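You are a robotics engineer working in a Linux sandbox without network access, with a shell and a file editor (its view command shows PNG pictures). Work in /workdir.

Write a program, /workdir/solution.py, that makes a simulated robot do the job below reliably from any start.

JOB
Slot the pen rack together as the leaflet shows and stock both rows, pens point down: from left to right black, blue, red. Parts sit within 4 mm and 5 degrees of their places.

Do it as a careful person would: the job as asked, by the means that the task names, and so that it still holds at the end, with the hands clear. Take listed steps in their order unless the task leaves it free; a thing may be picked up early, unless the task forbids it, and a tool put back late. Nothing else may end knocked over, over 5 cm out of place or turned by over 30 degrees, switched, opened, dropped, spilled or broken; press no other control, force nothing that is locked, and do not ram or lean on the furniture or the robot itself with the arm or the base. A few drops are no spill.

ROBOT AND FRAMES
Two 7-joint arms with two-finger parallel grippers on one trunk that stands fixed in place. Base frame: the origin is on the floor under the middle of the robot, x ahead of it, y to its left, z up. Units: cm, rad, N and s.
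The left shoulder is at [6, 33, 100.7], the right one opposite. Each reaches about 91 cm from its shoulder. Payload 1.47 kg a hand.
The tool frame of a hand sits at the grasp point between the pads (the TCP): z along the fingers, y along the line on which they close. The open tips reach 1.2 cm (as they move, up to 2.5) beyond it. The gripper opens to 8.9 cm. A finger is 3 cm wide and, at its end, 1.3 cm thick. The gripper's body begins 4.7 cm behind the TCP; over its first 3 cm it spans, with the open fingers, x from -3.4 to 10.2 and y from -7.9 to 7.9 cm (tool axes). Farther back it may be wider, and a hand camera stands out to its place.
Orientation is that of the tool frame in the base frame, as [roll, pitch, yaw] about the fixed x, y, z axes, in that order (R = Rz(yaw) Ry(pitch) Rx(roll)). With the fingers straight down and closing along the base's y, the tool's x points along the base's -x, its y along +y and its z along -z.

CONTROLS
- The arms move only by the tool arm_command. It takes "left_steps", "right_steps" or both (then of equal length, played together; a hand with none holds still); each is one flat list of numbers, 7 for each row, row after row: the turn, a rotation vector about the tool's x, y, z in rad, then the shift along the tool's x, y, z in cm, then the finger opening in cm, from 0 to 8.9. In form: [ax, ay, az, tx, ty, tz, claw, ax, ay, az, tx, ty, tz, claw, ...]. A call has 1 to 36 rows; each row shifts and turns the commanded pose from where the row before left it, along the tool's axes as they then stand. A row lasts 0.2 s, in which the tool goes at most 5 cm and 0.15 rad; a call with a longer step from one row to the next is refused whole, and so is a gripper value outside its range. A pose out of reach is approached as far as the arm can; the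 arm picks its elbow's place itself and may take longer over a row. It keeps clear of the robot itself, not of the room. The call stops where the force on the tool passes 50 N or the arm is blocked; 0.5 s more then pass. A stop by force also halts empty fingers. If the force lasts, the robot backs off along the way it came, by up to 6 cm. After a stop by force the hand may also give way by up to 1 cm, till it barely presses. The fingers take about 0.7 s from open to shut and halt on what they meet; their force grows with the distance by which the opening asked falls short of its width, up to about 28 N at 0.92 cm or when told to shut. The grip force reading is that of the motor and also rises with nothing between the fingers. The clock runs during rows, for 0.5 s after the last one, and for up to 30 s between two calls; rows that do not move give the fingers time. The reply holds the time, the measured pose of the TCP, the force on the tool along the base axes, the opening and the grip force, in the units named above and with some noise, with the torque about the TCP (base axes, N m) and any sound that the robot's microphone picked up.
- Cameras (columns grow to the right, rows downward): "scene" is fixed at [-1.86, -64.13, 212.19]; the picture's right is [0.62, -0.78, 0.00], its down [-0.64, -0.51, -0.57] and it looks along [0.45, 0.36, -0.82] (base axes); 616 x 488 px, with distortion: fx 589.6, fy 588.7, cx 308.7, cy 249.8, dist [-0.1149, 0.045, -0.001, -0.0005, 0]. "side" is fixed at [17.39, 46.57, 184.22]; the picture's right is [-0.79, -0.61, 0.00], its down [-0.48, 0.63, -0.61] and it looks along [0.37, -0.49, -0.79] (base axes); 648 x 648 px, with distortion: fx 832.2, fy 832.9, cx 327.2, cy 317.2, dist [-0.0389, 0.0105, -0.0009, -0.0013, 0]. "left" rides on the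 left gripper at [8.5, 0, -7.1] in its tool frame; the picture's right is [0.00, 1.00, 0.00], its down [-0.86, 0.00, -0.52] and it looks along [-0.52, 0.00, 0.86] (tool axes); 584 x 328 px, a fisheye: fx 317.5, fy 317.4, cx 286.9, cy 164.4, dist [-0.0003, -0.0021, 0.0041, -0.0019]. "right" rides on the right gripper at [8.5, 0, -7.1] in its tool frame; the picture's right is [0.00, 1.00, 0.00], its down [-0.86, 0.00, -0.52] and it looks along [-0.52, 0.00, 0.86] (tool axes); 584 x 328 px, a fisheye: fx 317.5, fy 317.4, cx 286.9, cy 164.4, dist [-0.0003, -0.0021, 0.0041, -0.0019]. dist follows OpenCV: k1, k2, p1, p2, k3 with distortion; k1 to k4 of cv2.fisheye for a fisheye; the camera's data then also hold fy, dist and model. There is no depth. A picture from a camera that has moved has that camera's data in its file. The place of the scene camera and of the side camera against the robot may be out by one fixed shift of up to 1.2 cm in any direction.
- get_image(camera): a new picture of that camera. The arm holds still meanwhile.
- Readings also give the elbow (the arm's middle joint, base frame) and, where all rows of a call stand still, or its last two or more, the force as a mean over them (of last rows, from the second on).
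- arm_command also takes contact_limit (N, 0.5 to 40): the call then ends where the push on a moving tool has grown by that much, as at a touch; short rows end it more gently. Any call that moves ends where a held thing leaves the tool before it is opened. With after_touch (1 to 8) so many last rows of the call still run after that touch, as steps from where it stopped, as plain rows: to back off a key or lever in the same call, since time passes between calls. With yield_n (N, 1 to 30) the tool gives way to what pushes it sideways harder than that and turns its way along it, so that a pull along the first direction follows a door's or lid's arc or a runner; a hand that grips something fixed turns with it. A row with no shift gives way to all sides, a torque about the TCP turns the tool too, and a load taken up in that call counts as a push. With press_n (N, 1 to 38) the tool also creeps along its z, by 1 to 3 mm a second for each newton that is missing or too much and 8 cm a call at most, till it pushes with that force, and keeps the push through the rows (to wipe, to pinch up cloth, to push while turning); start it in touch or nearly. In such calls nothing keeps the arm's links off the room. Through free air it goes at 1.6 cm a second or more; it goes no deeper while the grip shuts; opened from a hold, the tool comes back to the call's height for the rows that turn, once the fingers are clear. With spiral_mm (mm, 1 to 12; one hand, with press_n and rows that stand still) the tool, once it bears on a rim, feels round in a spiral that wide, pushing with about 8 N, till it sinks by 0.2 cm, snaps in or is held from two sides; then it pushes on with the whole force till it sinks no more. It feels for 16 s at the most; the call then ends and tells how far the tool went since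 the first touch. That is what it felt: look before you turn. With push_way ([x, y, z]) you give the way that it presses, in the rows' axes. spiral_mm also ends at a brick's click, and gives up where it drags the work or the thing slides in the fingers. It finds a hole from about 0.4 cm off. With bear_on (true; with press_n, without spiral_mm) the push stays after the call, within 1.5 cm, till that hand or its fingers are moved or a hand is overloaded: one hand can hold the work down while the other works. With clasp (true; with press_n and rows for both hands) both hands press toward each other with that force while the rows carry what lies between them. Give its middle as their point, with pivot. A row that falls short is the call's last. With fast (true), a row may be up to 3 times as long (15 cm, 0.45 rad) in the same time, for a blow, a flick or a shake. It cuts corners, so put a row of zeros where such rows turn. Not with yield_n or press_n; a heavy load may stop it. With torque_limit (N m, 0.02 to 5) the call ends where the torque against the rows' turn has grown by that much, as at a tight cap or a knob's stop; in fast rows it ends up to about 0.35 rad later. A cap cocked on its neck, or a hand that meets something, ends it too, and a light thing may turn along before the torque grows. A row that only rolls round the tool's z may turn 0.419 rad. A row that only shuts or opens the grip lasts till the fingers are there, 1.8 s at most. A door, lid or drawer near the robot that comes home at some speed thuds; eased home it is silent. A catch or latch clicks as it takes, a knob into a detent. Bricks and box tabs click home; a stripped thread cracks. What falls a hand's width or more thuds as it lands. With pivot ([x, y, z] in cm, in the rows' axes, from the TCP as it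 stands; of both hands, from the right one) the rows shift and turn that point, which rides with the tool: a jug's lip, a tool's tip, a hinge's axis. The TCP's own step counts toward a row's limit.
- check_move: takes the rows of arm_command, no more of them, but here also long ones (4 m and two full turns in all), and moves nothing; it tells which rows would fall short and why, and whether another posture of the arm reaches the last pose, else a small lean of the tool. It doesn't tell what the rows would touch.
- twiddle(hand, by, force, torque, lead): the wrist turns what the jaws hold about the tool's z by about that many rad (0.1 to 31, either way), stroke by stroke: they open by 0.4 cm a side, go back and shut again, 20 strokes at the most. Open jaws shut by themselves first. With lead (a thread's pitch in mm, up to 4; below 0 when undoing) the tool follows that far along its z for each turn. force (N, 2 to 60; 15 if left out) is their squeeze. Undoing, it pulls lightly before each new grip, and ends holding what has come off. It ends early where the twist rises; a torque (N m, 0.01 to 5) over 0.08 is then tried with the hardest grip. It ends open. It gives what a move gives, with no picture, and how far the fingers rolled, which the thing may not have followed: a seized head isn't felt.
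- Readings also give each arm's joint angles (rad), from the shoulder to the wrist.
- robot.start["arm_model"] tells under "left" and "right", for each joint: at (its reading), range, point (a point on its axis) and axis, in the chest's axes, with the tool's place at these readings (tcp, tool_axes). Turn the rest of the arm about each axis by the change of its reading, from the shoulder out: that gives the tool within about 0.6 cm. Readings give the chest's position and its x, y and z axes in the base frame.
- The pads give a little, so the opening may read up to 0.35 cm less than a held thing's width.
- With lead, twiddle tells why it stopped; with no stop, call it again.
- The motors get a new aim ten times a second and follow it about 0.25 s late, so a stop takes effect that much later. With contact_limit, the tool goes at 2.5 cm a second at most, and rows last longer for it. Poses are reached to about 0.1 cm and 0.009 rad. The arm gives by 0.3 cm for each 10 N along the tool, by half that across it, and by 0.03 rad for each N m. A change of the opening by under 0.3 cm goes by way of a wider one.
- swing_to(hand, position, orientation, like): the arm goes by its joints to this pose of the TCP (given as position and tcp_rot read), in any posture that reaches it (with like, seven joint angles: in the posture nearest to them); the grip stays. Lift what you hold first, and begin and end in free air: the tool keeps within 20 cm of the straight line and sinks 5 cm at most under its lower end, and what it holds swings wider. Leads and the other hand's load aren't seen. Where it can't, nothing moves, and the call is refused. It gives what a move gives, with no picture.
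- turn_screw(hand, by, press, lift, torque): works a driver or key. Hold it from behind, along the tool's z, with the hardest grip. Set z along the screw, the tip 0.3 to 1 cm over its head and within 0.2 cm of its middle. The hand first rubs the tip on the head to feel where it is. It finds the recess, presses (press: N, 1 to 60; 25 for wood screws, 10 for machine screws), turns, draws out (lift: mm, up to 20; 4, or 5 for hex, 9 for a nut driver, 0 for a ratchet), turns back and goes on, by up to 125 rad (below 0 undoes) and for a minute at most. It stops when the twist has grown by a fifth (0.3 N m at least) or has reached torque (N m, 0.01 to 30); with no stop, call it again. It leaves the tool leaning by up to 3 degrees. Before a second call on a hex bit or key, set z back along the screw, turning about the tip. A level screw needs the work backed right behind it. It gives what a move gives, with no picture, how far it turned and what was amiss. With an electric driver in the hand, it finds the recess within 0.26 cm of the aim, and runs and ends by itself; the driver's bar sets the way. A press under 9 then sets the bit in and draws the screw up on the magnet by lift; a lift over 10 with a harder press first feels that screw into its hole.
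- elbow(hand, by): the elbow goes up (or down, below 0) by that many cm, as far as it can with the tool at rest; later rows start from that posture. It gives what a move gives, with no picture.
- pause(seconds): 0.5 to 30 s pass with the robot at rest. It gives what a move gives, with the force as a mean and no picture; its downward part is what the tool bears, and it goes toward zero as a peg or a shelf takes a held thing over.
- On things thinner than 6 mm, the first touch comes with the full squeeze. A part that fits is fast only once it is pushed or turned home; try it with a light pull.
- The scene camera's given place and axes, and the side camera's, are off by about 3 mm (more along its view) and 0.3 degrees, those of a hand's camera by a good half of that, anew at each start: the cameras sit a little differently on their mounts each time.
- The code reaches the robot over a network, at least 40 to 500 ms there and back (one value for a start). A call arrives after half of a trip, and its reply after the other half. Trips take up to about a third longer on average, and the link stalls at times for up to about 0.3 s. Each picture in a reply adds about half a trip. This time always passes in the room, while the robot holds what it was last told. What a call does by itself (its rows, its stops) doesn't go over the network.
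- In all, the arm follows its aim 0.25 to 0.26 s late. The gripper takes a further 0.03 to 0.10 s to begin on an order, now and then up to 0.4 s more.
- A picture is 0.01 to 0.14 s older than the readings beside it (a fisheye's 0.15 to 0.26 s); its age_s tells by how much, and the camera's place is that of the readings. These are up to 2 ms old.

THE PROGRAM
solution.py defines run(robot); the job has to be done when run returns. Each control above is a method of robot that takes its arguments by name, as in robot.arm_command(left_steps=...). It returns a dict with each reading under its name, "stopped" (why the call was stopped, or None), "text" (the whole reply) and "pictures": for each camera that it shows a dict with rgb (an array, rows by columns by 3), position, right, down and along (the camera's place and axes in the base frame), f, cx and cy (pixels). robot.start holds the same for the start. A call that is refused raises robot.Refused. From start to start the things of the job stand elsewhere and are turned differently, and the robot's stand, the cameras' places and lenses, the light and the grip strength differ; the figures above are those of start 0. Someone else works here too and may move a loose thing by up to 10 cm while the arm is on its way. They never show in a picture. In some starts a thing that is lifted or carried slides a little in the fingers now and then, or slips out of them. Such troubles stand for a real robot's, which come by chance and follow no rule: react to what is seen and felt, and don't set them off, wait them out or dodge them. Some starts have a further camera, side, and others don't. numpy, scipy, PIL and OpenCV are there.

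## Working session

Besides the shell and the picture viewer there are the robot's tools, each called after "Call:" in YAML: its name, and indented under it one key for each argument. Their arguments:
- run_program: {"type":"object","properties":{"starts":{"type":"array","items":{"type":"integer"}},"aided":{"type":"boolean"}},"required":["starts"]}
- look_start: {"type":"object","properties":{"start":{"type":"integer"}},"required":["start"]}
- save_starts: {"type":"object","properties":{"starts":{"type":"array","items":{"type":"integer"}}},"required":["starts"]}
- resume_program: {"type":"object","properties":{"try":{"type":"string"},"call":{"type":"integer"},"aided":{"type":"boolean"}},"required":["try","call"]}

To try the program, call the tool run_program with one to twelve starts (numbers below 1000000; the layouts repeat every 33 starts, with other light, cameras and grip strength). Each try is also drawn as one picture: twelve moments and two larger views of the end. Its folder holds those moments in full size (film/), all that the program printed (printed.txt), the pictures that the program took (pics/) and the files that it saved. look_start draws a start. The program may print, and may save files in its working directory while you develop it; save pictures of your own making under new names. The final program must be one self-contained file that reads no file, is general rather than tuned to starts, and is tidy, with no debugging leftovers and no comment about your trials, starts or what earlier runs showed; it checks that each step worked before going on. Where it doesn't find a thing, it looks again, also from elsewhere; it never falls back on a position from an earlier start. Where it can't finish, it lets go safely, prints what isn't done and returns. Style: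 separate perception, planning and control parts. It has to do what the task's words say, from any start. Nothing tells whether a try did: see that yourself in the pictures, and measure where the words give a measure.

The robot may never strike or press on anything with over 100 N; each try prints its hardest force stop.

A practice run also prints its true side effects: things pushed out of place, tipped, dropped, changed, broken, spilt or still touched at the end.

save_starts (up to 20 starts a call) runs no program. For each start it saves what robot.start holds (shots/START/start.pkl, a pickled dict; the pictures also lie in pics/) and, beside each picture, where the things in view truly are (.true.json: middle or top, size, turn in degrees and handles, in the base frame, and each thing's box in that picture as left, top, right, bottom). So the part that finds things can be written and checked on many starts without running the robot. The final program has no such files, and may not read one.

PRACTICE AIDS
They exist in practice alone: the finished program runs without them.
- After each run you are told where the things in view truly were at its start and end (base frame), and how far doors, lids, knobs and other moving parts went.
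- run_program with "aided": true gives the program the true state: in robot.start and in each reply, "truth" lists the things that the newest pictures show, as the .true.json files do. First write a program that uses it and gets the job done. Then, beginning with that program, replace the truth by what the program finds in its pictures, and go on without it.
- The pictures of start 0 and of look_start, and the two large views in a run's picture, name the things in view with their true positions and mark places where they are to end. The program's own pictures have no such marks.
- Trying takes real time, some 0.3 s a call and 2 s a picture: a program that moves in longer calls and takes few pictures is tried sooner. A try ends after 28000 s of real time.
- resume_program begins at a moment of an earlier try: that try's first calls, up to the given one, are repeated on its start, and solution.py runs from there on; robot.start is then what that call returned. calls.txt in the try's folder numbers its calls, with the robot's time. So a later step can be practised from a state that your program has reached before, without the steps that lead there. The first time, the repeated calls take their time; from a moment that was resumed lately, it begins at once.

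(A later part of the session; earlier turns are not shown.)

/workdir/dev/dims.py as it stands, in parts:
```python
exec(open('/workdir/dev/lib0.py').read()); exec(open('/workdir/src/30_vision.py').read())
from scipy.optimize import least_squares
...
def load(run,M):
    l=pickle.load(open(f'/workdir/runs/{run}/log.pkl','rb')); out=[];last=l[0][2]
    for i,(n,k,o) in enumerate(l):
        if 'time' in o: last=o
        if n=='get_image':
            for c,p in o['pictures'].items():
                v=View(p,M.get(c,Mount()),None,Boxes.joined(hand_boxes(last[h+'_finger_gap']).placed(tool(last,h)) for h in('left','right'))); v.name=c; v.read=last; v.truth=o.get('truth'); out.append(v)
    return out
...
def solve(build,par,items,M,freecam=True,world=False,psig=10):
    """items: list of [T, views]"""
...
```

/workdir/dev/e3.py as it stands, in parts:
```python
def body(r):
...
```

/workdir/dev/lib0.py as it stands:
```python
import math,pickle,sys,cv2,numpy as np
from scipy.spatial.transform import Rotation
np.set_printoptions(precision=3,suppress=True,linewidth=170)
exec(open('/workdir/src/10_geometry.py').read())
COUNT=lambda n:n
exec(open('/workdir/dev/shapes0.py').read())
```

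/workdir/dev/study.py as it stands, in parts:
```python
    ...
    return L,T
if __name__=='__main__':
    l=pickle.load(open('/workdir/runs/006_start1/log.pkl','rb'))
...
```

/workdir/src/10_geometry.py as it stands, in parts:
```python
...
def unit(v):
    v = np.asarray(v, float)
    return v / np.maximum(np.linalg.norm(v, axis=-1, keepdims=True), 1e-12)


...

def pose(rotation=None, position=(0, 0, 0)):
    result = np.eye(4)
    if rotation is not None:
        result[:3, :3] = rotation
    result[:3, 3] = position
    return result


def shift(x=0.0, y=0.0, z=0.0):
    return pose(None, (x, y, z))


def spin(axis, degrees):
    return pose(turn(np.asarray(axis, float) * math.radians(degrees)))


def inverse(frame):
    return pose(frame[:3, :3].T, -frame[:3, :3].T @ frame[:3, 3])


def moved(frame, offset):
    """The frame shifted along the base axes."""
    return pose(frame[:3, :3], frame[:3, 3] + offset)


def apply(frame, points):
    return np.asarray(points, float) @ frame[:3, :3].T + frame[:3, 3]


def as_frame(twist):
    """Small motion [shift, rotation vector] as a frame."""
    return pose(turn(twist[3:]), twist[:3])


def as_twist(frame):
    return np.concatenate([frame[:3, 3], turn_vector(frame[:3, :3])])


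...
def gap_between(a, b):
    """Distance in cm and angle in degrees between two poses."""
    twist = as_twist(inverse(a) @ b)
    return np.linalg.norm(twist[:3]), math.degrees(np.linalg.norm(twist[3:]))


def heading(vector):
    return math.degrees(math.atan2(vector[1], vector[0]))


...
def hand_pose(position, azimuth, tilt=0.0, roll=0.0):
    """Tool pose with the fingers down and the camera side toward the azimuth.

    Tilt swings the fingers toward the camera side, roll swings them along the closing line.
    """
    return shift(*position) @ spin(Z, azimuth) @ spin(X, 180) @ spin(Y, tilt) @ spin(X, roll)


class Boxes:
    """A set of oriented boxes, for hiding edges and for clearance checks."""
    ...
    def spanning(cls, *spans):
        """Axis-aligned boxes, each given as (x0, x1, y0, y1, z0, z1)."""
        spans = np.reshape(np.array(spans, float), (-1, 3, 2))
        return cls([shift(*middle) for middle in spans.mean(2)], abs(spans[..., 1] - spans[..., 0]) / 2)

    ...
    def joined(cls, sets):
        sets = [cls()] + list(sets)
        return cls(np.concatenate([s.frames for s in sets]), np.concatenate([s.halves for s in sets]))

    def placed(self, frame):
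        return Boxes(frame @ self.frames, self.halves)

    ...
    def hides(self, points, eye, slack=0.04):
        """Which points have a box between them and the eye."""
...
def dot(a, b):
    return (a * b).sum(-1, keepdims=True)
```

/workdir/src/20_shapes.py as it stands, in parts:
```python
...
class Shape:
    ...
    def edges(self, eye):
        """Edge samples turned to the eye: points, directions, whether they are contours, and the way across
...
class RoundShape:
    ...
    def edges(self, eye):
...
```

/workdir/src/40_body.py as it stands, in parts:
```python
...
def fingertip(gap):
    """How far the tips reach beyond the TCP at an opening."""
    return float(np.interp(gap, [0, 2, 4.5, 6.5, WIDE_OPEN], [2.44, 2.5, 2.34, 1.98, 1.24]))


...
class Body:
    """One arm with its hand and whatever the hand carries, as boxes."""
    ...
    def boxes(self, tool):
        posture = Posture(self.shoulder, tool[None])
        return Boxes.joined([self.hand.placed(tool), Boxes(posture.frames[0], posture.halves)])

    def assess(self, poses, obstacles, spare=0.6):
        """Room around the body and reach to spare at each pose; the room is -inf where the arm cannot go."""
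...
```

```bash
cd /workdir; cp src/30_vision.py dev/vision0.py; cp src/10_geometry.py dev/geometry0.py; sed -i 's#/workdir/src/30_vision.py#/workdir/dev/vision0.py#' dev/dims.py; cat > src/30_vision.py <<'E'
# ======================================================================
# Perception: pictures and model fitting
# ======================================================================

LABELS = {"table": 0, "white": 1, "wood": 2}
PIXEL_NOISE = 0.5                            # of one edge sample, allowing for errors that neighbours share
MOUNT_SPREAD = np.array([0.2, 0.2, 0.3, 0.003, 0.003, 0.003])


def camera_pose(picture):
    axes = np.column_stack([picture["right"], picture["down"], picture["along"]])
    return pose(Rotation.from_matrix(axes).as_matrix(), picture["position"])


class Camera:
    """A lens, and how the camera has been found to sit against its given pose."""

    def __init__(self, picture):
        self.focal = np.array([picture["f"], picture.get("fy", picture["f"])])
        self.centre = np.array([picture["cx"], picture["cy"]])
        self.size = np.array(np.shape(picture["rgb"])[1::-1])
        self.fisheye = picture.get("model") == "fisheye"
        self.dist = np.concatenate([np.ravel(picture.get("dist", [])), np.zeros(5)])
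        self.error = np.eye(4)

    def project(self, local):
        x, y, z, k = local[..., 0], local[..., 1], local[..., 2], self.dist
        if self.fisheye:
            radius = np.hypot(x, y) + 1e-12
            angle = np.minimum(np.arctan2(radius, z), 1.4)
            a2 = angle * angle
            scale = angle * (1 + a2 * (k[0] + a2 * (k[1] + a2 * (k[2] + a2 * k[3])))) / radius
            u, v = x * scale, y * scale
        else:
            x, y = x / np.maximum(z, 1e-3), y / np.maximum(z, 1e-3)
            r2 = np.minimum(x * x + y * y, 1.0)
            scale = 1 + r2 * (k[0] + r2 * (k[1] + r2 * k[4]))
            u = x * scale + 2 * k[2] * x * y + k[3] * (r2 + 2 * x * x)
            v = y * scale + k[2] * (r2 + 2 * y * y) + 2 * k[3] * x * y
        return np.stack([u, v], -1) * self.focal + self.centre


class View:
    """A camera at one place, with the robot's parts that block its sight, and the picture if one was taken."""

    def __init__(self, camera, given, blocked, rgb=None):
        self.camera, self.given, self.blocked = camera, given, blocked
        self.image = None if rgb is None else cv2.GaussianBlur(np.asarray(rgb, np.float32), (0, 0), 0.6)

    @property
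    def pose(self):
        return self.given @ self.camera.error

    def project(self, points):
        frame = self.pose
        return self.camera.project((points - frame[:3, 3]) @ frame[:3, :3])

    def sees(self, points, others):
        """Which points lie in the picture with nothing before them."""
        pixels = self.project(points)
        result = ((pixels >= 4) & (pixels <= self.camera.size - 5)).all(-1)
        result[result] = ~Boxes.joined([others, self.blocked]).hides(points[result], self.pose[:3, 3])
        return result

    def colours(self, pixels):
        """Colours at pixel positions given in an array of shape (n, m, 2)."""
        return cv2.remap(self.image, pixels.astype(np.float32), None, cv2.INTER_LINEAR, borderMode=cv2.BORDER_REPLICATE)


def label(colours):
    """How much each colour looks like the green table, a white part or wood, from 0 to 1."""
    red, green, blue = np.moveaxis(np.log(colours + 4), -1, 0)
    greenish = np.clip((green - (red + blue) / 2 - 0.05) / 0.08, 0, 1)
    warm, cold = np.clip((red - blue - 0.25) / 0.2, 0, 1), np.clip((blue - red - 0.3) / 0.2, 0, 1)
    bright = np.clip((colours[..., 1] - 45) / 30, 0, 1)
    wood = warm * (green - red > -0.75) * np.clip((colours[..., 0] - 25) / 20, 0, 1)
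    return np.stack([greenish * (1 - warm) * (1 - cold), (1 - greenish) * (1 - warm) * (1 - cold) * bright, wood], -1)


class Outline:
    """The edge samples of a thing that one view can measure, and where the picture really has them."""

    def __init__(self, view, shape, frame, others, stride=1):
        self.view = view
        eye = apply(inverse(frame), view.pose[:3, 3])
        points, along, contour, across = (values[::stride] for values in shape.edges(eye))
        hiding = Boxes.joined([others, shape.boxes.placed(frame)]) if isinstance(shape, Shape) else others
        seen = view.sees(apply(frame, points), hiding)
        points, along, contour, across = points[seen], along[seen], contour[seen], across[seen]
        pixels, ahead, beside = view.project(apply(frame, np.stack([points, points + 0.1 * along, points + across])))
        tangent = unit(ahead - pixels)
        normal = tangent[:, ::-1] * [1, -1]
        width = abs(dot(beside - pixels, normal))[:, 0]
        blurred = (width > 0.6) & (width < 4)           # two edges too close to tell apart
        keep = (contour | ~blurred) & (np.linalg.norm(ahead - pixels, axis=1) > 0.25)
        self.points, self.pixels, self.tangent, self.normal = points[keep], pixels[keep], tangent[keep], normal[keep]
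        self.weight = np.where(blurred, 0.15, np.where(contour, 1.0, 0.6))[keep]
        self.found = np.ones(len(self.points), bool)

    def search(self, reach):
        """Move each sample to the best edge of its direction within reach pixels."""
        if not len(self.points):
            return self
        steps = np.arange(-reach - 1, reach + 1.01, 0.25)
        line = self.pixels[:, None] + steps[:, None] * self.normal[:, None]
        before, middle, after = (self.view.colours(line + k * self.tangent[:, None]) for k in (-1, 0, 1))
        profile = (before + middle + after) / 3
        strength = np.linalg.norm(profile[:, 4:] - profile[:, :-4], axis=2)
        crosswise = np.linalg.norm(after - before, axis=2)[:, 3:-3] / 2
        inner, steps = strength[:, 1:-1], steps[2:-2]
        peak = (inner >= strength[:, 2:]) & (inner > strength[:, :-2]) & (inner > np.maximum(9, 1.8 * crosswise))
        merit = np.where(peak, np.sqrt(inner) * np.exp(-1.1 * (steps[1:-1] / reach) ** 2), 0)
        rough = steps[merit.argmax(1) + 1]
        mass = np.exp(-0.5 * (steps - rough[:, None]) ** 2) * strength ** 2
        fine = (mass * steps).sum(1) / np.maximum(mass.sum(1), 1e-9)
        self.pixels = self.pixels + (rough + np.clip(1.5 * (fine - rough), -0.4, 0.4))[:, None] * self.normal
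        self.found = merit.max(1) > 0
        return self

    def linearise(self, frame):
        """World points, their misses in pixels across the edge, and how these change as the points shift."""
        world = apply(frame, self.points)
        pixels = self.view.project(world + np.vstack([np.zeros(3), 0.01 * np.eye(3)])[:, None])
        return world, dot(pixels[0] - self.pixels, self.normal)[:, 0], dot(pixels[1:] - pixels[0], self.normal)[..., 0].T / 0.01


def twist_slopes(world, slopes, axes):
    """Slopes against a small motion of the points in the given axes."""
    local = slopes @ axes[:3, :3]
    return np.hstack([local, np.cross(apply(inverse(axes), world), local)])


class Fit:
    """The pose at which a shape's edges best meet those in the pictures.

    The pose may leave the guess by about the spread: shifts in cm and turns in rad, in the given axes.
    Cameras listed as free have their mounts corrected along with it.
    """

    def __init__(self, shape, guess, views, spread, others=Boxes(), axes=None, reaches=(6, 3, 2), start=None, free=()):
        axes = guess if axes is None else axes
        prior = np.concatenate([spread] + [MOUNT_SPREAD] * len(free)) ** -2.0
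        state = np.concatenate([np.zeros(6) if start is None else start] + [as_twist(camera.error) for camera in free])
        self.frame = axes @ as_frame(state[:6]) @ inverse(axes) @ guess
        for reach in reaches:
            outlines = [Outline(view, shape, self.frame, others).search(reach) for view in views]
            for scale in (reach / 2, reach / 4, max(0.4, reach / 6)):
                self.information, pull, self.misses = np.diag(prior), prior * state, []
                for outline in outlines:
                    world, misses, slopes = outline.linearise(self.frame)
                    rows = np.hstack([twist_slopes(world, slopes, axes @ as_frame(state[:6]))]
                                     + [-twist_slopes(world, slopes, outline.view.pose) * (camera is outline.view.camera)
                                        for camera in free])
                    weights = outline.weight * outline.found / (1 + (misses / scale) ** 2) / PIXEL_NOISE ** 2
                    self.information = self.information + rows.T @ (rows * weights[:, None])
                    pull = pull + rows.T @ (weights * misses)
                    self.misses.append(misses)
                state = state - np.linalg.solve(self.information, pull)
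                self.frame = axes @ as_frame(state[:6]) @ inverse(axes) @ guess
                for index, camera in enumerate(free, 1):
                    camera.error = as_frame(state[6 * index:6 * index + 6])
        self.outlines = outlines
        self.counts = np.array([len(outline.points) for outline in outlines])
        self.hits = np.array([(outline.found & (abs(misses) < np.where(outline.weight < 0.5, 1.6, 0.9))).sum()
                              for outline, misses in zip(outlines, self.misses)])
        self.support = self.hits.sum() / (self.counts.sum() + 5.0)


def best_of(fits):
    return max(fits, key=lambda fit: fit.support, default=None)


E
cat > src/35_find.py <<'E'
# ======================================================================
# Perception: finding the things on the table
# ======================================================================

TABLE_Z = 74.0
WORK_AREA = ((42.0, 108.0), (-56.0, 64.0))
CELL = 0.5
STANDING = np.array([1.5, 1.5, 0.03, 0.002, 0.002, 0.15])        # how far a guess of a thing on the table may be out
SLOTTED = np.array([0.15, 0.3, 0.05, 0.004, 0.05, 0.02])         # the same for a panel in a slot along y
IN_HOLE = np.array([0.12, 0.12, 0.1, 0.03, 0.03, 1e-4])          # the same for a pen in a hole


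def plan_maps(views, colour, height):
    """Two maps of the level plane at a height: how much it looks like the colour, and whether it does in all views."""
    xs, ys = (np.arange(low, high, CELL) for low, high in WORK_AREA)
    grid = np.stack(np.meshgrid(xs, ys, [height], indexing="ij"), -1)[:, :, 0]
    total, count, always = np.zeros(grid.shape[:2]), np.zeros(grid.shape[:2]), np.ones(grid.shape[:2])
    for view in views:
        seen = view.sees(grid.reshape(-1, 3), Boxes()).reshape(grid.shape[:2])
        labels = label(view.colours(view.project(grid)))
        total += seen * (labels[..., LABELS[colour]] - labels[..., LABELS["table"]])
        count += seen
        always = np.where(seen, np.minimum(always, labels[..., LABELS[colour]]), always)
    return grid, (total / np.maximum(count, 1)).astype(np.float32), np.where(count > 0, always, 0.5).astype(np.float32)


def spot(views, colour, depth, width, height, count, yaws=range(-90, 90, 4), open_back=False):
    """Likely places, best first, of a level rectangle of one colour with something else around it."""
    grid, alike, always = plan_maps(views, colour, height)
    span = int((math.hypot(depth, width) / 2 + 2.5) / CELL)
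    offsets = np.stack(np.meshgrid(*[np.arange(-span, span + 1) * CELL] * 2, [0], indexing="ij"), -1)[:, :, 0]
    scores = []
    for yaw in yaws:
        local = offsets @ spin(Z, yaw)[:3, :3]
        outside = np.maximum(abs(local[..., 0]) - depth / 2, abs(local[..., 1]) - width / 2)
        inside = np.clip(0.5 - outside / CELL, 0, 1).astype(np.float32)
        ring = ((outside > 0.3) & (outside < 1.8) & ~(open_back & (local[..., 0] > depth / 2))).astype(np.float32)
        scores.append(cv2.filter2D(alike, -1, inside / inside.sum()) - 1.5 * cv2.filter2D(always, -1, ring / ring.sum()))
    best, which, places = np.max(scores, 0), np.argmax(scores, 0), []
    for _ in range(count):
        at = np.unravel_index(best.argmax(), best.shape)
        places.append(shift(grid[at][0], grid[at][1], TABLE_Z) @ spin(Z, yaws[which[at]]))
        best[np.linalg.norm(grid - grid[at], axis=2) < 3.0] = -np.inf
    return places


def find_base(views, others):
    guesses = spot(views, "white", 15.1, 17.0, TABLE_Z + SLAB_TOP, 3)
    return best_of(Fit(BASE, guess @ spin(Z, yaw), views, STANDING, others, reaches=(9, 5, 3, 2))
                   for guess in guesses for yaw in (0, 90, 180, 270))


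def find_block(shape, views, others):
    """The panel holder or the pen block."""
    depth, width, height = 2 * shape.boxes.halves[0]
    return best_of(Fit(shape, guess, views, STANDING, others, reaches=(9, 5, 3, 2))
                   for guess in spot(views, "wood", depth, width, TABLE_Z + height, 4))


def find_plates(views, others, heights=(REST_HEIGHT,)):
    """Fits of a hole plate lying level, best first, each at another place."""
    fits = [Fit(PLATE, moved(guess, (height + SHEET / 2) * Z), views, STANDING, others, reaches=(7, 4, 2.5, 2))
            for height in heights for guess in spot(views, "white", PLATE_WIDTH, PLATE_LENGTH, TABLE_Z + height + SHEET, 8)]
    return distinct(fits, 3.0)


def find_leaflet(views):
    """Rough pose of the leaflet, from the pale strip where it meets the table."""
    return spot(views, "white", 4.0, 42.0, TABLE_Z, 1, range(-46, 47, 2), open_back=True)[0] @ shift(-2.0, 0, 0)


def distinct(fits, distance):
    kept = []
    for fit in sorted(fits, key=lambda fit: -fit.support):
        if all(gap_between(fit.frame, other.frame)[0] > distance for other in kept):
            kept.append(fit)
    return kept


def find_panels(holder, views, others):
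    """For each slot of the holder, the shape and fit of the panel that suits it best."""
    found = [None] * len(HOLDER_SLOTS)
    for _ in range(2):
        for index, slot in enumerate(HOLDER_SLOTS):
            hiding = Boxes.joined([others, HOLDER.boxes.placed(holder)]
                                  + [entry[0].boxes.placed(entry[1].frame) for at, entry in enumerate(found)
                                     if entry and at != index and entry[1].support > 0.4])
            found[index] = max(((shape, Fit(shape, holder @ slot @ spin(Z, yaw), views, SLOTTED, hiding, holder @ slot,
                                            start=np.array([0, 0, 0, 0, lean, 0])))
                                for shape, yaw in ((SIDE, 90), (SIDE, -90), (HEADER, 0)) for lean in (-0.05, 0, 0.05)),
                               key=lambda entry: entry[1].support)
    return found


def print_faces_front(header, views, others):
    """Whether the blue band shows on the front of the header (1), on its back (-1) or is not seen (0)."""
    votes = 0.0
    for side in (-1, 1):
        band = apply(header, [(side * 0.3, y, z) for y in np.arange(-7.5, 7.6, 0.5) for z in (10.0, 10.6, 11.2)])
        for view in views:
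            seen = view.sees(band, Boxes.joined([others, HEADER.boxes.placed(header)]))
            if seen.any():
                red, _, blue = view.colours(view.project(band[seen])[None])[0].T
                votes -= side * ((blue > 1.4 * red).sum() - 0.15 * seen.sum())
    return int(np.sign(votes)) if abs(votes) > 5 else 0


def pen_colour(pen, views, others):
    """Colour of the barrel of a pen at this pose, or None if no pen shows there."""
    barrel = apply(pen, np.arange(8.2, 12.4, 0.2)[:, None] * Z)
    votes = dict.fromkeys(COLOURS + (None,), 0)
    for view in views:
        seen = view.sees(barrel, others)
        for red, green, blue in view.colours(view.project(barrel[seen])[None])[0] + 4 if seen.any() else ():
            dark = max(red, green, blue) < 75 and max(red, green, blue) < 1.35 * min(red, green, blue)
            votes["red" if red > 1.9 * green else "blue" if blue > 1.45 * max(red, green) else "black" if dark else None] += 1
    return max(votes, key=votes.get) if sum(votes.values()) >= 8 else None


E
cat > dev/load.py <<'E'
import pickle,json,glob,sys,time
for f in sorted(glob.glob('/workdir/src/*.py')): exec(compile(open(f).read(),f,'exec'))
np.set_printoptions(precision=2,suppress=True,linewidth=170)
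SH={'left':np.array([6,33,100.7]),'right':np.array([6,-33,100.7])}
def toolof(o,h): return pose(Rotation.from_euler('xyz',o[h+'_tcp_rot']).as_matrix(),o[h+'_position'])
def layout(n):
    T={}
    for f in glob.glob(f'/workdir/shots/{n}/pics/*.true.json'):
        for t in json.load(open(f))['things']:
            if 'yaw' in t: T[(t['name'],tuple(t['centre']))]=t
    g=lambda nm:sorted([t for t in T.values() if t['name']==nm],key=lambda t:t['centre'][0])
    F=lambda t,z,a:shift(t['centre'][0],t['centre'][1],z)@spin(Z,t['yaw']+a)
    L=dict(plates=[F(t,75.45,90) for t in g('hole plate')],header=F(g('header panel')[0],74.6,90),sides=[F(t,74.6,90) for t in g('side panel')],pens=[F(t,74.6,0) for t in g('click pen')])
    L['base']=[F(t,74,90) for t in g('pen rack base')]; L['block']=[F(t,74,90) for t in g('pen block')]
    return L,T
def xya(F): return np.r_[F[:3,3],heading(F[:3,0])]
def logviews(run):
    l=pickle.load(open(f'/workdir/runs/{run}/log.pkl','rb')); out=[];last=l[0][2]; st=last
    cams={c:Camera(p) for c,p in st['pictures'].items()}
    off={h:(toolof(st,h)@CAMERA)[:3,3]-st['pictures'][h]['position'] for h in SH}
    for i,(n,k,o) in enumerate(l):
        if 'time' in o: last=o
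        if n=='get_image':
            for c,p in o['pictures'].items():
                v=View(cams[c],moved(camera_pose(p),off.get(c,0)),Boxes.joined(Body(SH[h],last[h+'_finger_gap']).boxes(toolof(last,h)) for h in SH),p['rgb']); v.name=c; v.read=last; v.truth=o.get('truth'); v.call=i; out.append(v)
    return out,cams,l
def drawfit(fits,vi=0,scale=3,crop=True):
    v=fits[0].outlines[vi].view
    im=cv2.resize(np.clip(v.image[...,::-1],0,255).astype(np.uint8),None,fx=scale,fy=scale,interpolation=cv2.INTER_CUBIC); U=[]
    for f in fits:
        o=f.outlines[vi]; u=v.project(apply(f.frame,o.points)); U.append(u)
        for a,ok,m in zip(u,o.found,f.misses[vi]):
            cv2.circle(im,tuple(((a+.5)*scale-.5).round().astype(int)),1,(0,255,0) if ok and abs(m)<.9 else (0,0,255),-1)
    U=np.vstack(U)
    if crop and len(U):
        a=np.maximum((U.min(0)-12)*scale,0).astype(int); b=((U.max(0)+12)*scale).astype(int); im=im[a[1]:b[1],a[0]:b[0]]
    return im
def sheet(ims,path,width=1900):
    x=y=h=0; pos=[]
    for im in ims:
        if x+im.shape[1]>width and x: x=0;y+=h;h=0
        pos.append((x,y)); x+=im.shape[1]+4; h=max(h,im.shape[0]+4)
    out=np.zeros((y+h,max(p[0]+im.shape[1] for p,im in zip(pos,ims)),3),np.uint8)
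    for (x,y),im in zip(pos,ims): out[y:y+im.shape[0],x:x+im.shape[1]]=im
    cv2.imwrite(path,out)
E
cat > /tmp/a.py <<'E'
exec(open('/workdir/dev/load.py').read())
out={}
for n in range(33):
    st=pickle.load(open(f'shots/{n}/start.pkl','rb')); L,T=layout(n)
    V=[View(Camera(p),camera_pose(p),Boxes.joined(Body(SH[h],8.9).boxes(toolof(st,h)) for h in SH),p['rgb']) for c,p in st['pictures'].items() if c in('scene',)]
    t=time.time(); b=spot(V,'white',15.1,17,76,1)[0]; lf=find_leaflet(V)
    print(n,xya(b),[xya(x) for x in L['base']],'leaf',xya(lf),'far plate',xya(L['plates'][1]),round(time.time()-t,1)); out[n]=(b,lf)
pickle.dump(out,open('v/bases.pkl','wb'))
E
python3 /tmp/a.py
```

```text
0 [66.5 -6.5 74.   2. ] [] leaf [ 97. -24.  74.   0.] far plate [ 84.8  -14.5   75.45  -8.  ] 3.1
1 [ 64.5  28.   74.  -86. ] [array([61.,  2., 74.,  0.])] leaf [86.   -7.64 74.    4.  ] far plate [79.1  -3.5  75.45 -4.  ] 2.7
2 [61.5  2.  74.   2. ] [array([61.,  2., 74.,  0.])] leaf [ 87.   -11.07  74.     2.  ] far plate [80.6  -1.5  75.45 -6.  ] 2.5
3 [61.  0. 74. -2.] [] leaf [ 88.   -19.86  74.    -4.  ] far plate [81.5  -6.3  75.45  7.  ] 2.6
4 [65.5  6.  74.   2. ] [array([66.,  7., 74.,  0.])] leaf [ 95.5  -16.64  74.     4.  ] far plate [87.4   3.   75.45 19.  ] 2.4
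5 [65.  11.5 74.   2. ] [] leaf [95.5 11.  74.   0. ] far plate [88.8  19.3  75.45 14.  ] 2.5
6 [66.5  9.5 74.  -2. ] [array([66.,  7., 74.,  0.])] leaf [97.    0.64 74.   -4.  ] far plate [85.8  -3.4  75.45  0.  ] 2.5
7 [66. -3. 74.  2.] [] leaf [ 95.03 -17.65  74.   -10.  ] far plate [84.3  -3.3  75.45 -1.  ] 2.6
8 [61.  2. 74.  2.] [] leaf [ 92.5 -14.5  74.    0. ] far plate [82.6  -5.5  75.45  3.  ] 2.7
9 [61.5 12.  74.   2. ] [array([61., 12., 74.,  0.])] leaf [94.    4.64 74.   -4.  ] far plate [ 83.    21.    75.45 -12.  ] 2.5
10 [65.  3. 74.  2.] [] leaf [96. -8. 74.  0.] far plate [87.1   4.2  75.45 -5.  ] 2.7
11 [66.5 -7.5 74.  -2. ] [] leaf [ 98.   -16.93  74.    -2.  ] far plate [ 87.1  -12.8   75.45  30.  ] 2.5
12 [62.5  7.  74.   2. ] [array([61.,  7., 74.,  0.])] leaf [90.02  7.78 74.   -8.  ] far plate [78.8   7.5  75.45  1.  ] 2.4
13 [60.5 -3.5 74.   2. ] [array([61., -3., 74.,  0.])] leaf [87. -9. 74.  0.] far plate [82.2  -6.7  75.45  2.  ] 2.4
14 [61.  2. 74. -2.] [array([61.,  2., 74.,  0.])] leaf [ 90.03 -16.15  74.   -10.  ] far plate [81.    6.6  75.45 -8.  ] 2.3
15 [60.  2. 74. -2.] [] leaf [ 85.5  -15.86  74.    -4.  ] far plate [80.4  -0.5  75.45 -3.  ] 2.5
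16 [61. -8. 74.  2.] [] leaf [93.5  -8.93 74.   -2.  ] far plate [78.7  -4.7  75.45  0.  ] 2.5
17 [60. 12. 74.  2.] [array([61., 12., 74.,  0.])] leaf [87.52 -4.78 74.    8.  ] far plate [79.6  14.9  75.45  6.  ] 2.6
18 [59.   2.5 74.   2. ] [] leaf [ 87.   -12.43  74.    -2.  ] far plate [82.5  -2.5  75.45  7.  ] 2.7
19 [60.5 -2.5 74.   2. ] [] leaf [89. -4. 74.  0.] far plate [ 80.8   -3.7   75.45 -10.  ] 2.6
20 [60.5  7.  74.   2. ] [array([61.,  7., 74.,  0.])] leaf [91.51 -0.21 74.    6.  ] far plate [ 82.     8.5   75.45 -12.  ] 2.7
21 [67.  -2.5 74.  -2. ] [array([66., -3., 74.,  0.])] leaf [ 94.51 -15.29  74.    -6.  ] far plate [86.3  -1.4  75.45  1.  ] 2.5
22 [66.  6. 74. -2.] [] leaf [94.02 -5.78 74.    8.  ] far plate [84.1   3.9  75.45 -2.  ] 2.5
23 [61.5 -3.  74.  -2. ] [] leaf [ 91.   -24.36  74.    -4.  ] far plate [ 82.1  -11.7   75.45  -2.  ] 2.4
24 [65.5 -2.5 74.   2. ] [] leaf [94.52 -3.72 74.   -8.  ] far plate [85.1  -7.7  75.45 11.  ] 2.7
25 [61.5  2.5 74.   2. ] [array([61.,  2., 74.,  0.])] leaf [ 89.01 -17.21  74.     6.  ] far plate [80.4  -0.7  75.45  6.  ] 2.5
26 [61.  -7.5 74.  -2. ] [array([61., -8., 74.,  0.])] leaf [ 88.53 -22.65  74.   -10.  ] far plate [80.2  -9.4  75.45  0.  ] 2.3
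27 [61.  -7.5 74.   2. ] [] leaf [ 91.   -27.07  74.     2.  ] far plate [83.1  -6.9  75.45 18.  ] 2.6
28 [60.5 11.5 74.  -2. ] [array([61., 12., 74.,  0.])] leaf [87.01 -0.79 74.   -6.  ] far plate [ 79.8    7.9   75.45 -10.  ] 2.4
29 [66. -3. 74. -2.] [array([66., -3., 74.,  0.])] leaf [94.   -5.36 74.   -4.  ] far plate [ 86.1    0.9   75.45 -14.  ] 2.8
30 [61.   2.5 74.   2. ] [] leaf [86.5  -3.93 74.   -2.  ] far plate [80.5   2.6  75.45  4.  ] 2.4
31 [60.5  2.5 74.   2. ] [array([61.,  2., 74.,  0.])] leaf [88.51 -9.71 74.    6.  ] far plate [81.   -5.1  75.45 -5.  ] 2.5
32 [62. -8. 74.  2.] [array([61., -8., 74.,  0.])] leaf [ 91.52 -16.28  74.     8.  ] far plate [81.5  -5.7  75.45 -6.  ] 2.5
```

```bash
cd /workdir; cat > dev/study2.py <<'E'
exec(open('/workdir/dev/load.py').read())
B=pickle.load(open('v/bases.pkl','rb'))
def world(n,sides=True):
    L,T=layout(n)
    b=L['base'][0] if L['base'] else shift(61+5*round((B[n][0][0,3]-61)/5),2+5*round((B[n][0][1,3]-2)/5),74)
    hd=L['header']; holder=hd@shift(-4.8,0,-.6); c=np.mean([p[:3,3] for p in L['pens']],0)
    ob=[BASE.boxes.placed(b),HEADER.boxes.placed(hd),HOLDER.boxes.placed(holder),LEAFLET.boxes.placed(B[n][1]),Boxes.spanning((c[0]-5,c[0]+5,c[1]-6,c[1]+6,74,79))]+[PEN.boxes.placed(p) for p in L['pens']]
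    ob+=[SIDE.boxes.placed(b@s) for s in SIDE_SEATS] if sides else [SIDE.boxes.placed(s) for s in L['sides']]
    return L,b,ob+[Boxes.spanning((40,120,-80,80,60,73.7))]
def across(P,rolls=(0,),gap=5.0):
    out=[]
    for flip,y,tilt,roll in itertools.product((90,-90),(-3,-2,-1,0,1,2,3),range(-50,51,10),rolls):
        T=P@hand_pose((0,y,0),flip,tilt,roll)
        tips=apply(T,[(sx*1.5,sy*(gap/2+1.3),fingertip(gap)) for sx in(1,-1) for sy in(1,-1)])
        T=moved(T,Z*(74.25-tips[:,2].min()))
        c=apply(T,(0,0,fingertip(gap)-.8)); d=P[:3,3]+P[:3,1]*y-c; d[2]=0; T=moved(T,d)
        out.append((T,(flip,y,tilt,roll)))
    return out
if __name__=='__main__':
  for n in range(33):
    L,b,ob=world(n); s=f'{n:2d} base{b[:2,3]} '
    for k,P in enumerate(L['plates']):
        s+=f' | {xya(P)[[0,1,3]].round(0)} '
        for rolls in((0,),(-9,9)):
            best=None
            for h in SH:
                C=across(P,rolls); Ts=np.array([c[0] for c in C]); body=Body(SH[h],5.0)
                r,sp=body.assess(Ts,Boxes.joined(ob)); r2,sp2=body.assess(np.array([moved(T,3*Z) for T in Ts]),Boxes.joined(ob))
                ok=(r>.3)&(r2>.3)
                for i in np.flatnonzero(ok):
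                    cost=abs(C[i][1][1])*8+abs(C[i][1][2])
                    if best is None or cost<best[0]: best=(cost,h[0],C[i][1][1:3])
            s+=' '+(str(best[1:]).replace(' ','') if best else '--')
    print(s)
E
time python3 dev/study2.py
```

```text
 0 base[66. -8.]  | [ 79. -14.  -8.]  ('r',(-3,20)) -- | [ 85. -14.  -8.]  -- --
 1 base[61.  2.]  | [73. -3. -4.]  ('r',(-3,30)) ('r',(-1,40)) | [79. -4. -4.]  -- ('r',(-1,20))
 2 base[61.  2.]  | [74. -1. -6.]  -- ('l',(0,-10)) | [81. -2. -6.]  -- ('r',(0,40))
 3 base[61.  2.]  | [75. -7.  7.]  -- ('r',(0,10)) | [82. -6.  7.]  -- --
 4 base[66.  7.]  | [82.  1. 19.]  -- -- | [87.  3. 19.]  -- --
 5 base[66. 12.]  | [83. 18. 14.]  -- ('l',(3,-20)) | [89. 19. 14.]  -- --
 6 base[66.  7.]  | [80. -3.  0.]  -- -- | [86. -3.  0.]  -- --
 7 base[66. -3.]  | [78. -3. -1.]  -- -- | [84. -3. -1.]  -- --
 8 base[61.  2.]  | [76. -6.  3.]  -- ('r',(-1,0)) | [83. -6.  3.]  -- --
 9 base[61. 12.]  | [ 77.  22. -12.]  ('l',(0,0)) ('l',(0,0)) | [ 83.  21. -12.]  -- --
10 base[66.  2.]  | [81.  5. -5.]  -- -- | [87.  4. -5.]  -- --
11 base[66. -8.]  | [ 82. -16.  30.]  -- -- | [ 87. -13.  30.]  -- --
12 base[61.  7.]  | [73.  7.  1.]  -- -- | [79.  8.  1.]  -- ('l',(1,-10))
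13 base[61. -3.]  | [76. -7.  2.]  ('r',(0,30)) ('r',(0,0)) | [82. -7.  2.]  -- --
14 base[61.  2.]  | [75.  8. -8.]  ('l',(0,-30)) ('l',(1,-20)) | [81.  7. -8.]  -- --
15 base[61.  2.]  | [74. -0. -3.]  -- ('l',(1,0)) | [80. -0. -3.]  -- --
16 base[61. -8.]  | [72. -5.  0.]  -- -- | [79. -5.  0.]  -- ('r',(0,20))
17 base[61. 12.]  | [73. 14.  6.]  ('l',(0,0)) ('l',(-2,-20)) | [80. 15.  6.]  -- ('l',(1,0))
18 base[61.  2.]  | [76. -3.  7.]  ('l',(0,-40)) ('r',(-3,0)) | [82. -2.  7.]  -- --
19 base[61. -3.]  | [ 75.  -3. -10.]  ('r',(0,20)) ('r',(-1,0)) | [ 81.  -4. -10.]  -- ('r',(-3,20))
20 base[61.  7.]  | [ 76.  10. -12.]  -- ('l',(-1,0)) | [ 82.   8. -12.]  -- --
21 base[66. -3.]  | [80. -1.  1.]  -- -- | [86. -1.  1.]  -- --
22 base[66.  7.]  | [78.  4. -2.]  -- -- | [84.  4. -2.]  -- --
23 base[61. -3.]  | [ 76. -12.  -2.]  ('r',(0,10)) ('r',(-1,0)) | [ 82. -12.  -2.]  -- --
24 base[66. -3.]  | [79. -9. 11.]  -- -- | [85. -8. 11.]  -- --
25 base[61.  2.]  | [74. -1.  6.]  ('l',(1,-20)) ('r',(-3,30)) | [80. -1.  6.]  -- ('l',(1,-40))
26 base[61. -8.]  | [74. -9.  0.]  ('r',(-1,0)) -- | [80. -9.  0.]  -- ('r',(-1,20))
27 base[61. -8.]  | [77. -9. 18.]  -- ('r',(0,0)) | [83. -7. 18.]  -- --
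28 base[61. 12.]  | [ 74.   9. -10.]  ('l',(1,0)) -- | [ 80.   8. -10.]  -- --
29 base[66. -3.]  | [ 80.   2. -14.]  -- -- | [ 86.   1. -14.]  -- --
30 base[61.  2.]  | [74.  2.  4.]  ('l',(0,-20)) ('l',(0,0)) | [80.  3.  4.]  -- ('l',(0,-40))
31 base[61.  2.]  | [75. -5. -5.]  ('r',(-2,10)) ('l',(1,-20)) | [81. -5. -5.]  -- ('r',(-1,30))
32 base[61. -8.]  | [75. -5. -6.]  ('r',(0,20)) ('r',(0,0)) | [82. -6. -6.]  -- ('r',(0,40))
real	0m9.679s
user	0m9.702s
sys	0m0.152s
```

```bash
cd /workdir; cat > dev/study3.py <<'E'
__name__='x'
exec(open('/workdir/dev/study2.py').read())
def holes(P):
    out=[]
    for (y,gap),az,tilt in itertools.product(((0,6.1),(1.8,2.5),(-1.8,2.5),(3.78,7.9),(-3.78,7.9)),(0,180),range(-65,66,5)):
        if abs(tilt)<20: continue
        T=P@hand_pose((0,y,0),az,tilt,0); th=math.radians(abs(tilt))
        c=apply(T,(-1.5*np.sign(tilt),0,fingertip(gap))); T=moved(T,P[:3,3]+P[:3,1]*y+(.25-1.3*math.sin(th)*math.cos(th))*Z-c)
        out.append((T,gap,(y,az,tilt)))
    return out
for n in range(33):
    s=f'{n:2d} '
    for sides in(True,False):
      L,b,ob=world(n,sides)
      for k,P in enumerate(L['plates']):
        s+=f' | {xya(P)[[0,1,3]].round(0)} ' if sides else ' || '
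        for h in SH:
            C=holes(P); Ts=np.array([c[0] for c in C]); body=Body(SH[h],6.1)
            r,sp=body.assess(Ts,Boxes.joined(ob)); r2,sp2=body.assess(np.array([moved(T,2*Z) for T in Ts]),Boxes.joined(ob))
            ok=(r>.3)&(r2>.3)
            mid=[C[i][2][2] for i in np.flatnonzero(ok) if C[i][2][0]==0]; oth=[C[i][2][2] for i in np.flatnonzero(ok)]
            f=lambda a:f'{min(map(abs,a))}-{max(map(abs,a))}'
            s+=' '+h[0]+(f(mid) if mid else '('+f(oth)+')' if oth else '--')
    print(s)
E
time python3 dev/study3.py
```

```text
 0  | [ 79. -14.  -8.]  l-- r-- | [ 85. -14.  -8.]  l-- r(25-35) ||  l-- r20-35 ||  l-- r30-40
 1  | [73. -3. -4.]  l-- r-- | [79. -4. -4.]  l(30-30) r(20-30) ||  l20-35 r20-35 ||  l30-50 r25-40
 2  | [74. -1. -6.]  l(20-25) r(20-25) | [81. -2. -6.]  l35-35 r30-35 ||  l20-35 r20-35 ||  l35-40 r30-50
 3  | [75. -7.  7.]  l-- r20-20 | [82. -6.  7.]  l-- r25-35 ||  l30-50 r20-25 ||  l55-55 r25-35
 4  | [82.  1. 19.]  l-- r-- | [87.  3. 19.]  l-- r-- ||  l50-50 r-- ||  l-- r--
 5  | [83. 18. 14.]  l20-25 r-- | [89. 19. 14.]  l(35-40) r-- ||  l20-45 r-- ||  l40-60 r--
 6  | [80. -3.  0.]  l-- r-- | [86. -3.  0.]  l-- r-- ||  l(30-30) r(30-30) ||  l-- r--
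 7  | [78. -3. -1.]  l-- r20-20 | [84. -3. -1.]  l-- r40-50 ||  l30-35 r20-35 ||  l(45-50) r40-50
 8  | [76. -6.  3.]  l-- r(20-25) | [83. -6.  3.]  l-- r30-35 ||  l30-50 r20-30 ||  l55-60 r30-35
 9  | [ 77.  22. -12.]  l20-20 r-- | [ 83.  21. -12.]  l20-30 r-- ||  l20-25 r-- ||  l20-30 r--
10  | [81.  5. -5.]  l(25-30) r-- | [87.  4. -5.]  l-- r-- ||  l25-35 r(35-35) ||  l-- r--
11  | [ 82. -16.  30.]  l-- r20-20 | [ 87. -13.  30.]  l-- r-- ||  l-- r20-20 ||  l-- r--
12  | [73.  7.  1.]  l20-20 r20-20 | [79.  8.  1.]  l20-35 r40-45 ||  l20-30 r20-35 ||  l20-35 r40-45
13  | [76. -7.  2.]  l(25-30) r(20-30) | [82. -7.  2.]  l-- r30-30 ||  l30-40 r20-30 ||  l55-55 r30-30
14  | [75.  8. -8.]  l(20-20) r-- | [81.  7. -8.]  l25-30 r-- ||  l20-25 r30-30 ||  l25-35 r(40-50)
15  | [74. -0. -3.]  l(20-25) r(20-25) | [80. -0. -3.]  l30-35 r30-35 ||  l20-35 r20-35 ||  l30-45 r30-50
16  | [72. -5.  0.]  l-- r(20-20) | [79. -5.  0.]  l(45-45) r20-30 ||  l20-35 r20-30 ||  l35-45 r20-35
17  | [73. 14.  6.]  l(20-20) r-- | [80. 15.  6.]  l20-30 r-- ||  l20-25 r35-35 ||  l20-30 r--
18  | [76. -3.  7.]  l(20-25) r(20-25) | [82. -2.  7.]  l(40-40) r(30-30) ||  l25-35 r20-30 ||  l55-55 r(30-30)
19  | [ 75.  -3. -10.]  l20-20 r20-20 | [ 81.  -4. -10.]  l35-35 r30-35 ||  l20-35 r20-35 ||  l35-40 r30-50
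20  | [ 76.  10. -12.]  l(20-25) r-- | [ 82.   8. -12.]  l25-30 r-- ||  l20-25 r(30-35) ||  l25-30 r--
21  | [80. -1.  1.]  l-- r(25-30) | [86. -1.  1.]  l-- r(45-45) ||  l35-35 r30-35 ||  l-- r50-55
22  | [78.  4. -2.]  l-- r-- | [84.  4. -2.]  l(35-35) r-- ||  l20-35 r30-30 ||  l35-40 r--
23  | [ 76. -12.  -2.]  l-- r(20-20) | [ 82. -12.  -2.]  l-- r25-35 ||  l40-40 r20-30 ||  l-- r25-35
24  | [79. -9. 11.]  l-- r-- | [85. -8. 11.]  l-- r(35-35) ||  l-- r20-25 ||  l-- r(35-35)
25  | [74. -1.  6.]  l(20-20) r(20-20) | [80. -1.  6.]  l(30-50) r(25-40) ||  l20-35 r20-30 ||  l35-50 r30-35
26  | [74. -9.  0.]  l(25-25) r(20-25) | [80. -9.  0.]  l(45-50) r20-35 ||  l30-35 r20-30 ||  l(45-50) r20-35
27  | [77. -9. 18.]  l-- r20-20 | [83. -7. 18.]  l-- r30-30 ||  l(35-35) r20-25 ||  l-- r30-35
28  | [ 74.   9. -10.]  l(20-20) r-- | [ 80.   8. -10.]  l20-30 r-- ||  l20-25 r30-35 ||  l20-30 r(40-50)
29  | [ 80.   2. -14.]  l-- r-- | [ 86.   1. -14.]  l-- r-- ||  l25-35 r(30-50) ||  l-- r--
30  | [74.  2.  4.]  l20-25 r20-25 | [80.  3.  4.]  l30-50 r35-45 ||  l20-35 r20-35 ||  l30-50 r35-50
31  | [75. -5. -5.]  l(20-20) r(20-20) | [81. -5. -5.]  l(35-35) r25-30 ||  l20-35 r20-35 ||  l40-55 r25-55
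32  | [75. -5. -6.]  l-- r(20-25) | [82. -6. -6.]  l-- r30-35 ||  l25-35 r20-35 ||  l45-55 r30-55
real	0m8.259s
user	0m8.257s
sys	0m0.196s
```

```bash
cd /workdir; head -12 runs/006_start1/calls.txt | cut -c1-200; python3 - <<'E'
import pickle
l=pickle.load(open('/workdir/runs/006_start1/log.pkl','rb'))
print(len(l)); print([n for n,k,o in l[:12]])
for n,k,o in l:
    if o.get('stopped'): print(n,{a:b for a,b in k.items() if 'steps' not in a},o['stopped'],'|||',o['text'][:600]); print()
l=pickle.load(open('/workdir/runs/007_start1/log.pkl','rb'))
for n,k,o in l[4:45]: print(o['left_position'],o['right_position'])
E
tail -3 runs/006_start1/calls.txt | cut -c1-200
```

```text
1 1.1 s arm_command
2 5.3 s swing_to
3 9.2 s swing_to
4 12.4 s arm_command
5 13.7 s pause
6 15.0 s pause
7 16.3 s pause
8 17.6 s pause
9 19.4 s arm_command
10 20.7 s pause
11 22.0 s pause
12 23.1 s arm_command
197
['start', 'arm_command', 'swing_to', 'swing_to', 'arm_command', 'pause', 'pause', 'pause', 'pause', 'arm_command', 'pause', 'pause']
arm_command {} stopped in row 6 (right hand): the arm was blocked (hand on something outside); the commanded pose is now the measured one ||| time: 154.9
left_position: [61.15, 8.94, 92.03]
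left_tcp_rot: [3.14, -0.002, 0.0]
left_contact_force: [0.0, 0.1, 0.4]
left_moment: [-0.02, -0.03, -0.03]
left_finger_gap: 0.48
left_finger_force: 26.9
left_joint angles: [0.096, 0.513, 0.403, 1.527, -0.211, 1.143, 0.541]
left_elbow: [24.51, 29.44, 123.64]
right_position: [60.98, -3.26, 94.42]
right_tcp_rot: [1.864, -1.541, 2.761]
right_contact_force: [0.1, -0.4, -0.9]
right_moment: [-0.07, -0.01, -0.02]
right_finger_gap: 8.89
right_finger_force: 0.1
right_joint angles: [0.093, 0.592, 0.03, 1.862, 1.712, 1.424, -2.492]
right_elbow: [26.62, -30.8, 

arm_command {'contact_limit': 4} stopped in row 12 (left hand): the force on the tool changed by as much as was asked; the commanded pose now lies on the row's line, as far along as the tool got ||| time: 177.0
left_position: [57.2, 27.63, 84.25]
left_tcp_rot: [-3.136, -0.003, 1.571]
left_contact_force: [-0.6, 0.4, 0.2]
left_moment: [-0.13, -0.03, 0.01]
left_finger_gap: 0.48
left_finger_force: 26.0
left_joint angles: [0.009, 0.311, 0.103, 2.025, -0.047, 0.813, 1.709]
left_elbow: [20.29, 32.23, 126.96]
right_position: [50.01, -30.01, 105.1]
right_tcp_rot: [-3.136, 0.002, 0.0]
right_contact_force: [-0.5, 0.8, 0.5]
right_moment: [-0.02, 0.0, -0.01]
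right_finger_gap: 8.89
right_finger_force: 0.0
right_joint angles: [-0.068, -0.131, 0.124, 1.941, 0.023, 1.332, 0.051]
right_elbow: [7.35, -32.5,

arm_command {} stopped in row 6 (right hand): the arm was blocked (hand on something outside); the commanded pose is now the measured one ||| time: 260.4
left_position: [61.07, 8.88, 96.03]
left_tcp_rot: [3.14, -0.005, 0.004]
left_contact_force: [-0.5, -0.7, -1.6]
left_moment: [0.01, 0.01, 0.04]
left_finger_gap: 0.49
left_finger_force: 27.0
left_joint angles: [0.101, 0.48, 0.408, 1.456, -0.195, 1.239, 0.532]
left_elbow: [23.54, 29.0, 124.53]
right_position: [61.03, -3.35, 94.05]
right_tcp_rot: [2.618, -1.541, 2.002]
right_contact_force: [0.3, -1.1, 0.4]
right_moment: [0.02, -0.03, 0.06]
right_finger_gap: 8.89
right_finger_force: 0.1
right_joint angles: [-0.255, 0.639, 0.452, 1.864, 1.553, 1.215, -2.489]
right_elbow: [27.0, -36.07, 1

arm_command {'contact_limit': 3} stopped in row 10 (right hand): the force on the tool changed by as much as was asked; the commanded pose now lies on the row's line, as far along as the tool got ||| time: 275.2
left_position: [61.03, 8.89, 96.02]
left_tcp_rot: [3.14, -0.005, 0.004]
left_contact_force: [-0.9, -0.1, -1.2]
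left_moment: [-0.01, 0.01, -0.02]
left_finger_gap: 0.49
left_finger_force: 26.7
left_joint angles: [0.101, 0.48, 0.408, 1.457, -0.195, 1.239, 0.534]
left_elbow: [23.5, 29.4, 124.75]
right_position: [59.87, -36.12, 76.44]
right_tcp_rot: [3.137, 0.004, 0.002]
right_contact_force: [0.2, -0.7, 0.8]
right_moment: [-0.01, 0.0, 0.03]
right_finger_gap: 0.0
right_finger_force: 23.5
right_joint angles: [-0.456, 0.574, 0.424, 1.941, -0.361, 0.703, 0.188]
right_elbow: [24.9, -39.92, 1

arm_command {'contact_limit': 3} stopped in row 10 (right hand): the force on the tool changed by as much as was asked; the commanded pose now lies on the row's line, as far along as the tool got ||| time: 283.9
left_position: [61.03, 8.9, 96.02]
left_tcp_rot: [3.14, -0.005, 0.004]
left_contact_force: [0.2, 0.2, -1.1]
left_moment: [0.0, 0.05, -0.02]
left_finger_gap: 0.49
left_finger_force: 27.4
left_joint angles: [0.101, 0.48, 0.408, 1.457, -0.195, 1.239, 0.532]
left_elbow: [23.5, 29.4, 124.75]
right_position: [59.72, -36.13, 76.34]
right_tcp_rot: [3.142, 0.004, 0.002]
right_contact_force: [-0.1, -0.1, 0.4]
right_moment: [-0.01, -0.02, 0.0]
right_finger_gap: 4.59
right_finger_force: 0.1
right_joint angles: [-0.452, 0.571, 0.417, 1.95, -0.351, 0.696, 0.178]
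right_elbow: [24.85, -39.79, 122.

arm_command {'contact_limit': 3} stopped in row 17 (right hand): the force on the tool changed by as much as was asked; the commanded pose now lies on the row's line, as far along as the tool got ||| time: 293.7
left_position: [61.03, 8.89, 96.02]
left_tcp_rot: [3.14, -0.005, 0.004]
left_contact_force: [0.3, 0.3, -2.3]
left_moment: [0.01, 0.02, -0.02]
left_finger_gap: 0.49
left_finger_force: 26.1
left_joint angles: [0.101, 0.48, 0.408, 1.457, -0.195, 1.239, 0.534]
left_elbow: [23.5, 29.4, 124.75]
right_position: [60.08, -36.05, 75.24]
right_tcp_rot: [3.142, 0.002, 0.002]
right_contact_force: [-0.6, 0.1, 0.9]
right_moment: [0.01, -0.03, 0.01]
right_finger_gap: 8.91
right_finger_force: 0.2
right_joint angles: [-0.431, 0.602, 0.396, 1.932, -0.358, 0.679, 0.183]
right_elbow: [25.44, -39.64, 12

[62.0, 14.01, 97.98] [62.03, -35.95, 97.92]
[62.01, 14.01, 97.98] [62.03, -35.99, 97.95]
[62.01, 14.01, 97.98] [62.03, -35.99, 97.95]
[62.01, 14.0, 97.98] [62.03, -36.0, 98.08]
[62.02, 13.9, 98.0] [62.02, -35.99, 98.08]
[62.04, 13.95, 98.03] [62.13, -36.04, 97.95]
[62.12, 13.9, 97.92] [62.12, -36.03, 97.97]
[62.12, 13.9, 97.93] [62.12, -36.03, 97.97]
[62.12, 13.9, 97.92] [62.16, -35.95, 97.97]
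[62.17, 14.01, 97.95] [62.16, -35.95, 97.96]
[62.24, 14.1, 97.95] [62.16, -35.95, 97.97]
[62.24, 14.09, 97.94] [62.16, -35.95, 97.97]
[62.24, 14.09, 97.94] [62.27, -36.0, 97.94]
[62.23, 14.09, 98.04] [62.27, -35.99, 97.95]
[62.32, 14.01, 98.04] [62.27, -35.99, 97.94]
[62.39, 13.97, 97.94] [62.24, -36.01, 98.08]
[62.24, 13.93, 97.97] [62.26, -36.01, 97.99]
[62.25, 13.94, 97.96] [62.25, -36.01, 97.99]
[62.28, 13.8, 97.95] [62.28, -36.08, 98.04]
[62.28, 13.81, 97.95] [62.29, -36.08, 97.99]
[62.28, 13.81, 97.95] [62.24, -36.15, 98.01]
[62.15, 13.76, 97.94] [62.24, -36.14, 98.01]
[62.16, 13.77, 97.93] [62.2, -36.24, 98.1]
[62.21, 13.87, 97.93] [62.2, -36.23, 98.08]
[62.21, 13.86, 97.93] [62.22, -36.24, 97.99]
[62.25, 13.7, 97.95] [62.22, -36.24, 98.0]
[62.29, 13.81, 97.97] [62.24, -36.14, 98.0]
[62.2, 13.86, 98.07] [62.2, -36.24, 98.01]
[62.23, 13.8, 97.9] [62.21, -36.23, 98.0]
[62.23, 13.85, 97.81] [62.21, -36.24, 98.0]
[62.23, 13.85, 97.81] [62.2, -36.24, 97.87]
[62.15, 13.72, 97.82] [62.2, -36.25, 97.88]
[62.16, 13.74, 97.83] [62.3, -36.13, 97.89]
[62.16, 13.75, 97.72] [62.39, -36.1, 97.9]
[62.17, 13.71, 97.23] [62.31, -36.04, 97.35]
[62.18, 13.72, 96.72] [62.34, -36.2, 96.84]
[62.19, 13.74, 96.27] [62.35, -36.16, 96.36]
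[62.32, 13.67, 95.75] [62.34, -36.15, 95.79]
[62.24, 13.73, 95.36] [62.24, -36.16, 95.41]
[62.27, 13.73, 94.87] [62.26, -36.15, 94.78]
[62.26, 13.73, 94.9] [62.27, -36.16, 94.81]
194 293.7 s arm_command
195 295.0 s pause
196 296.1 s arm_command
```

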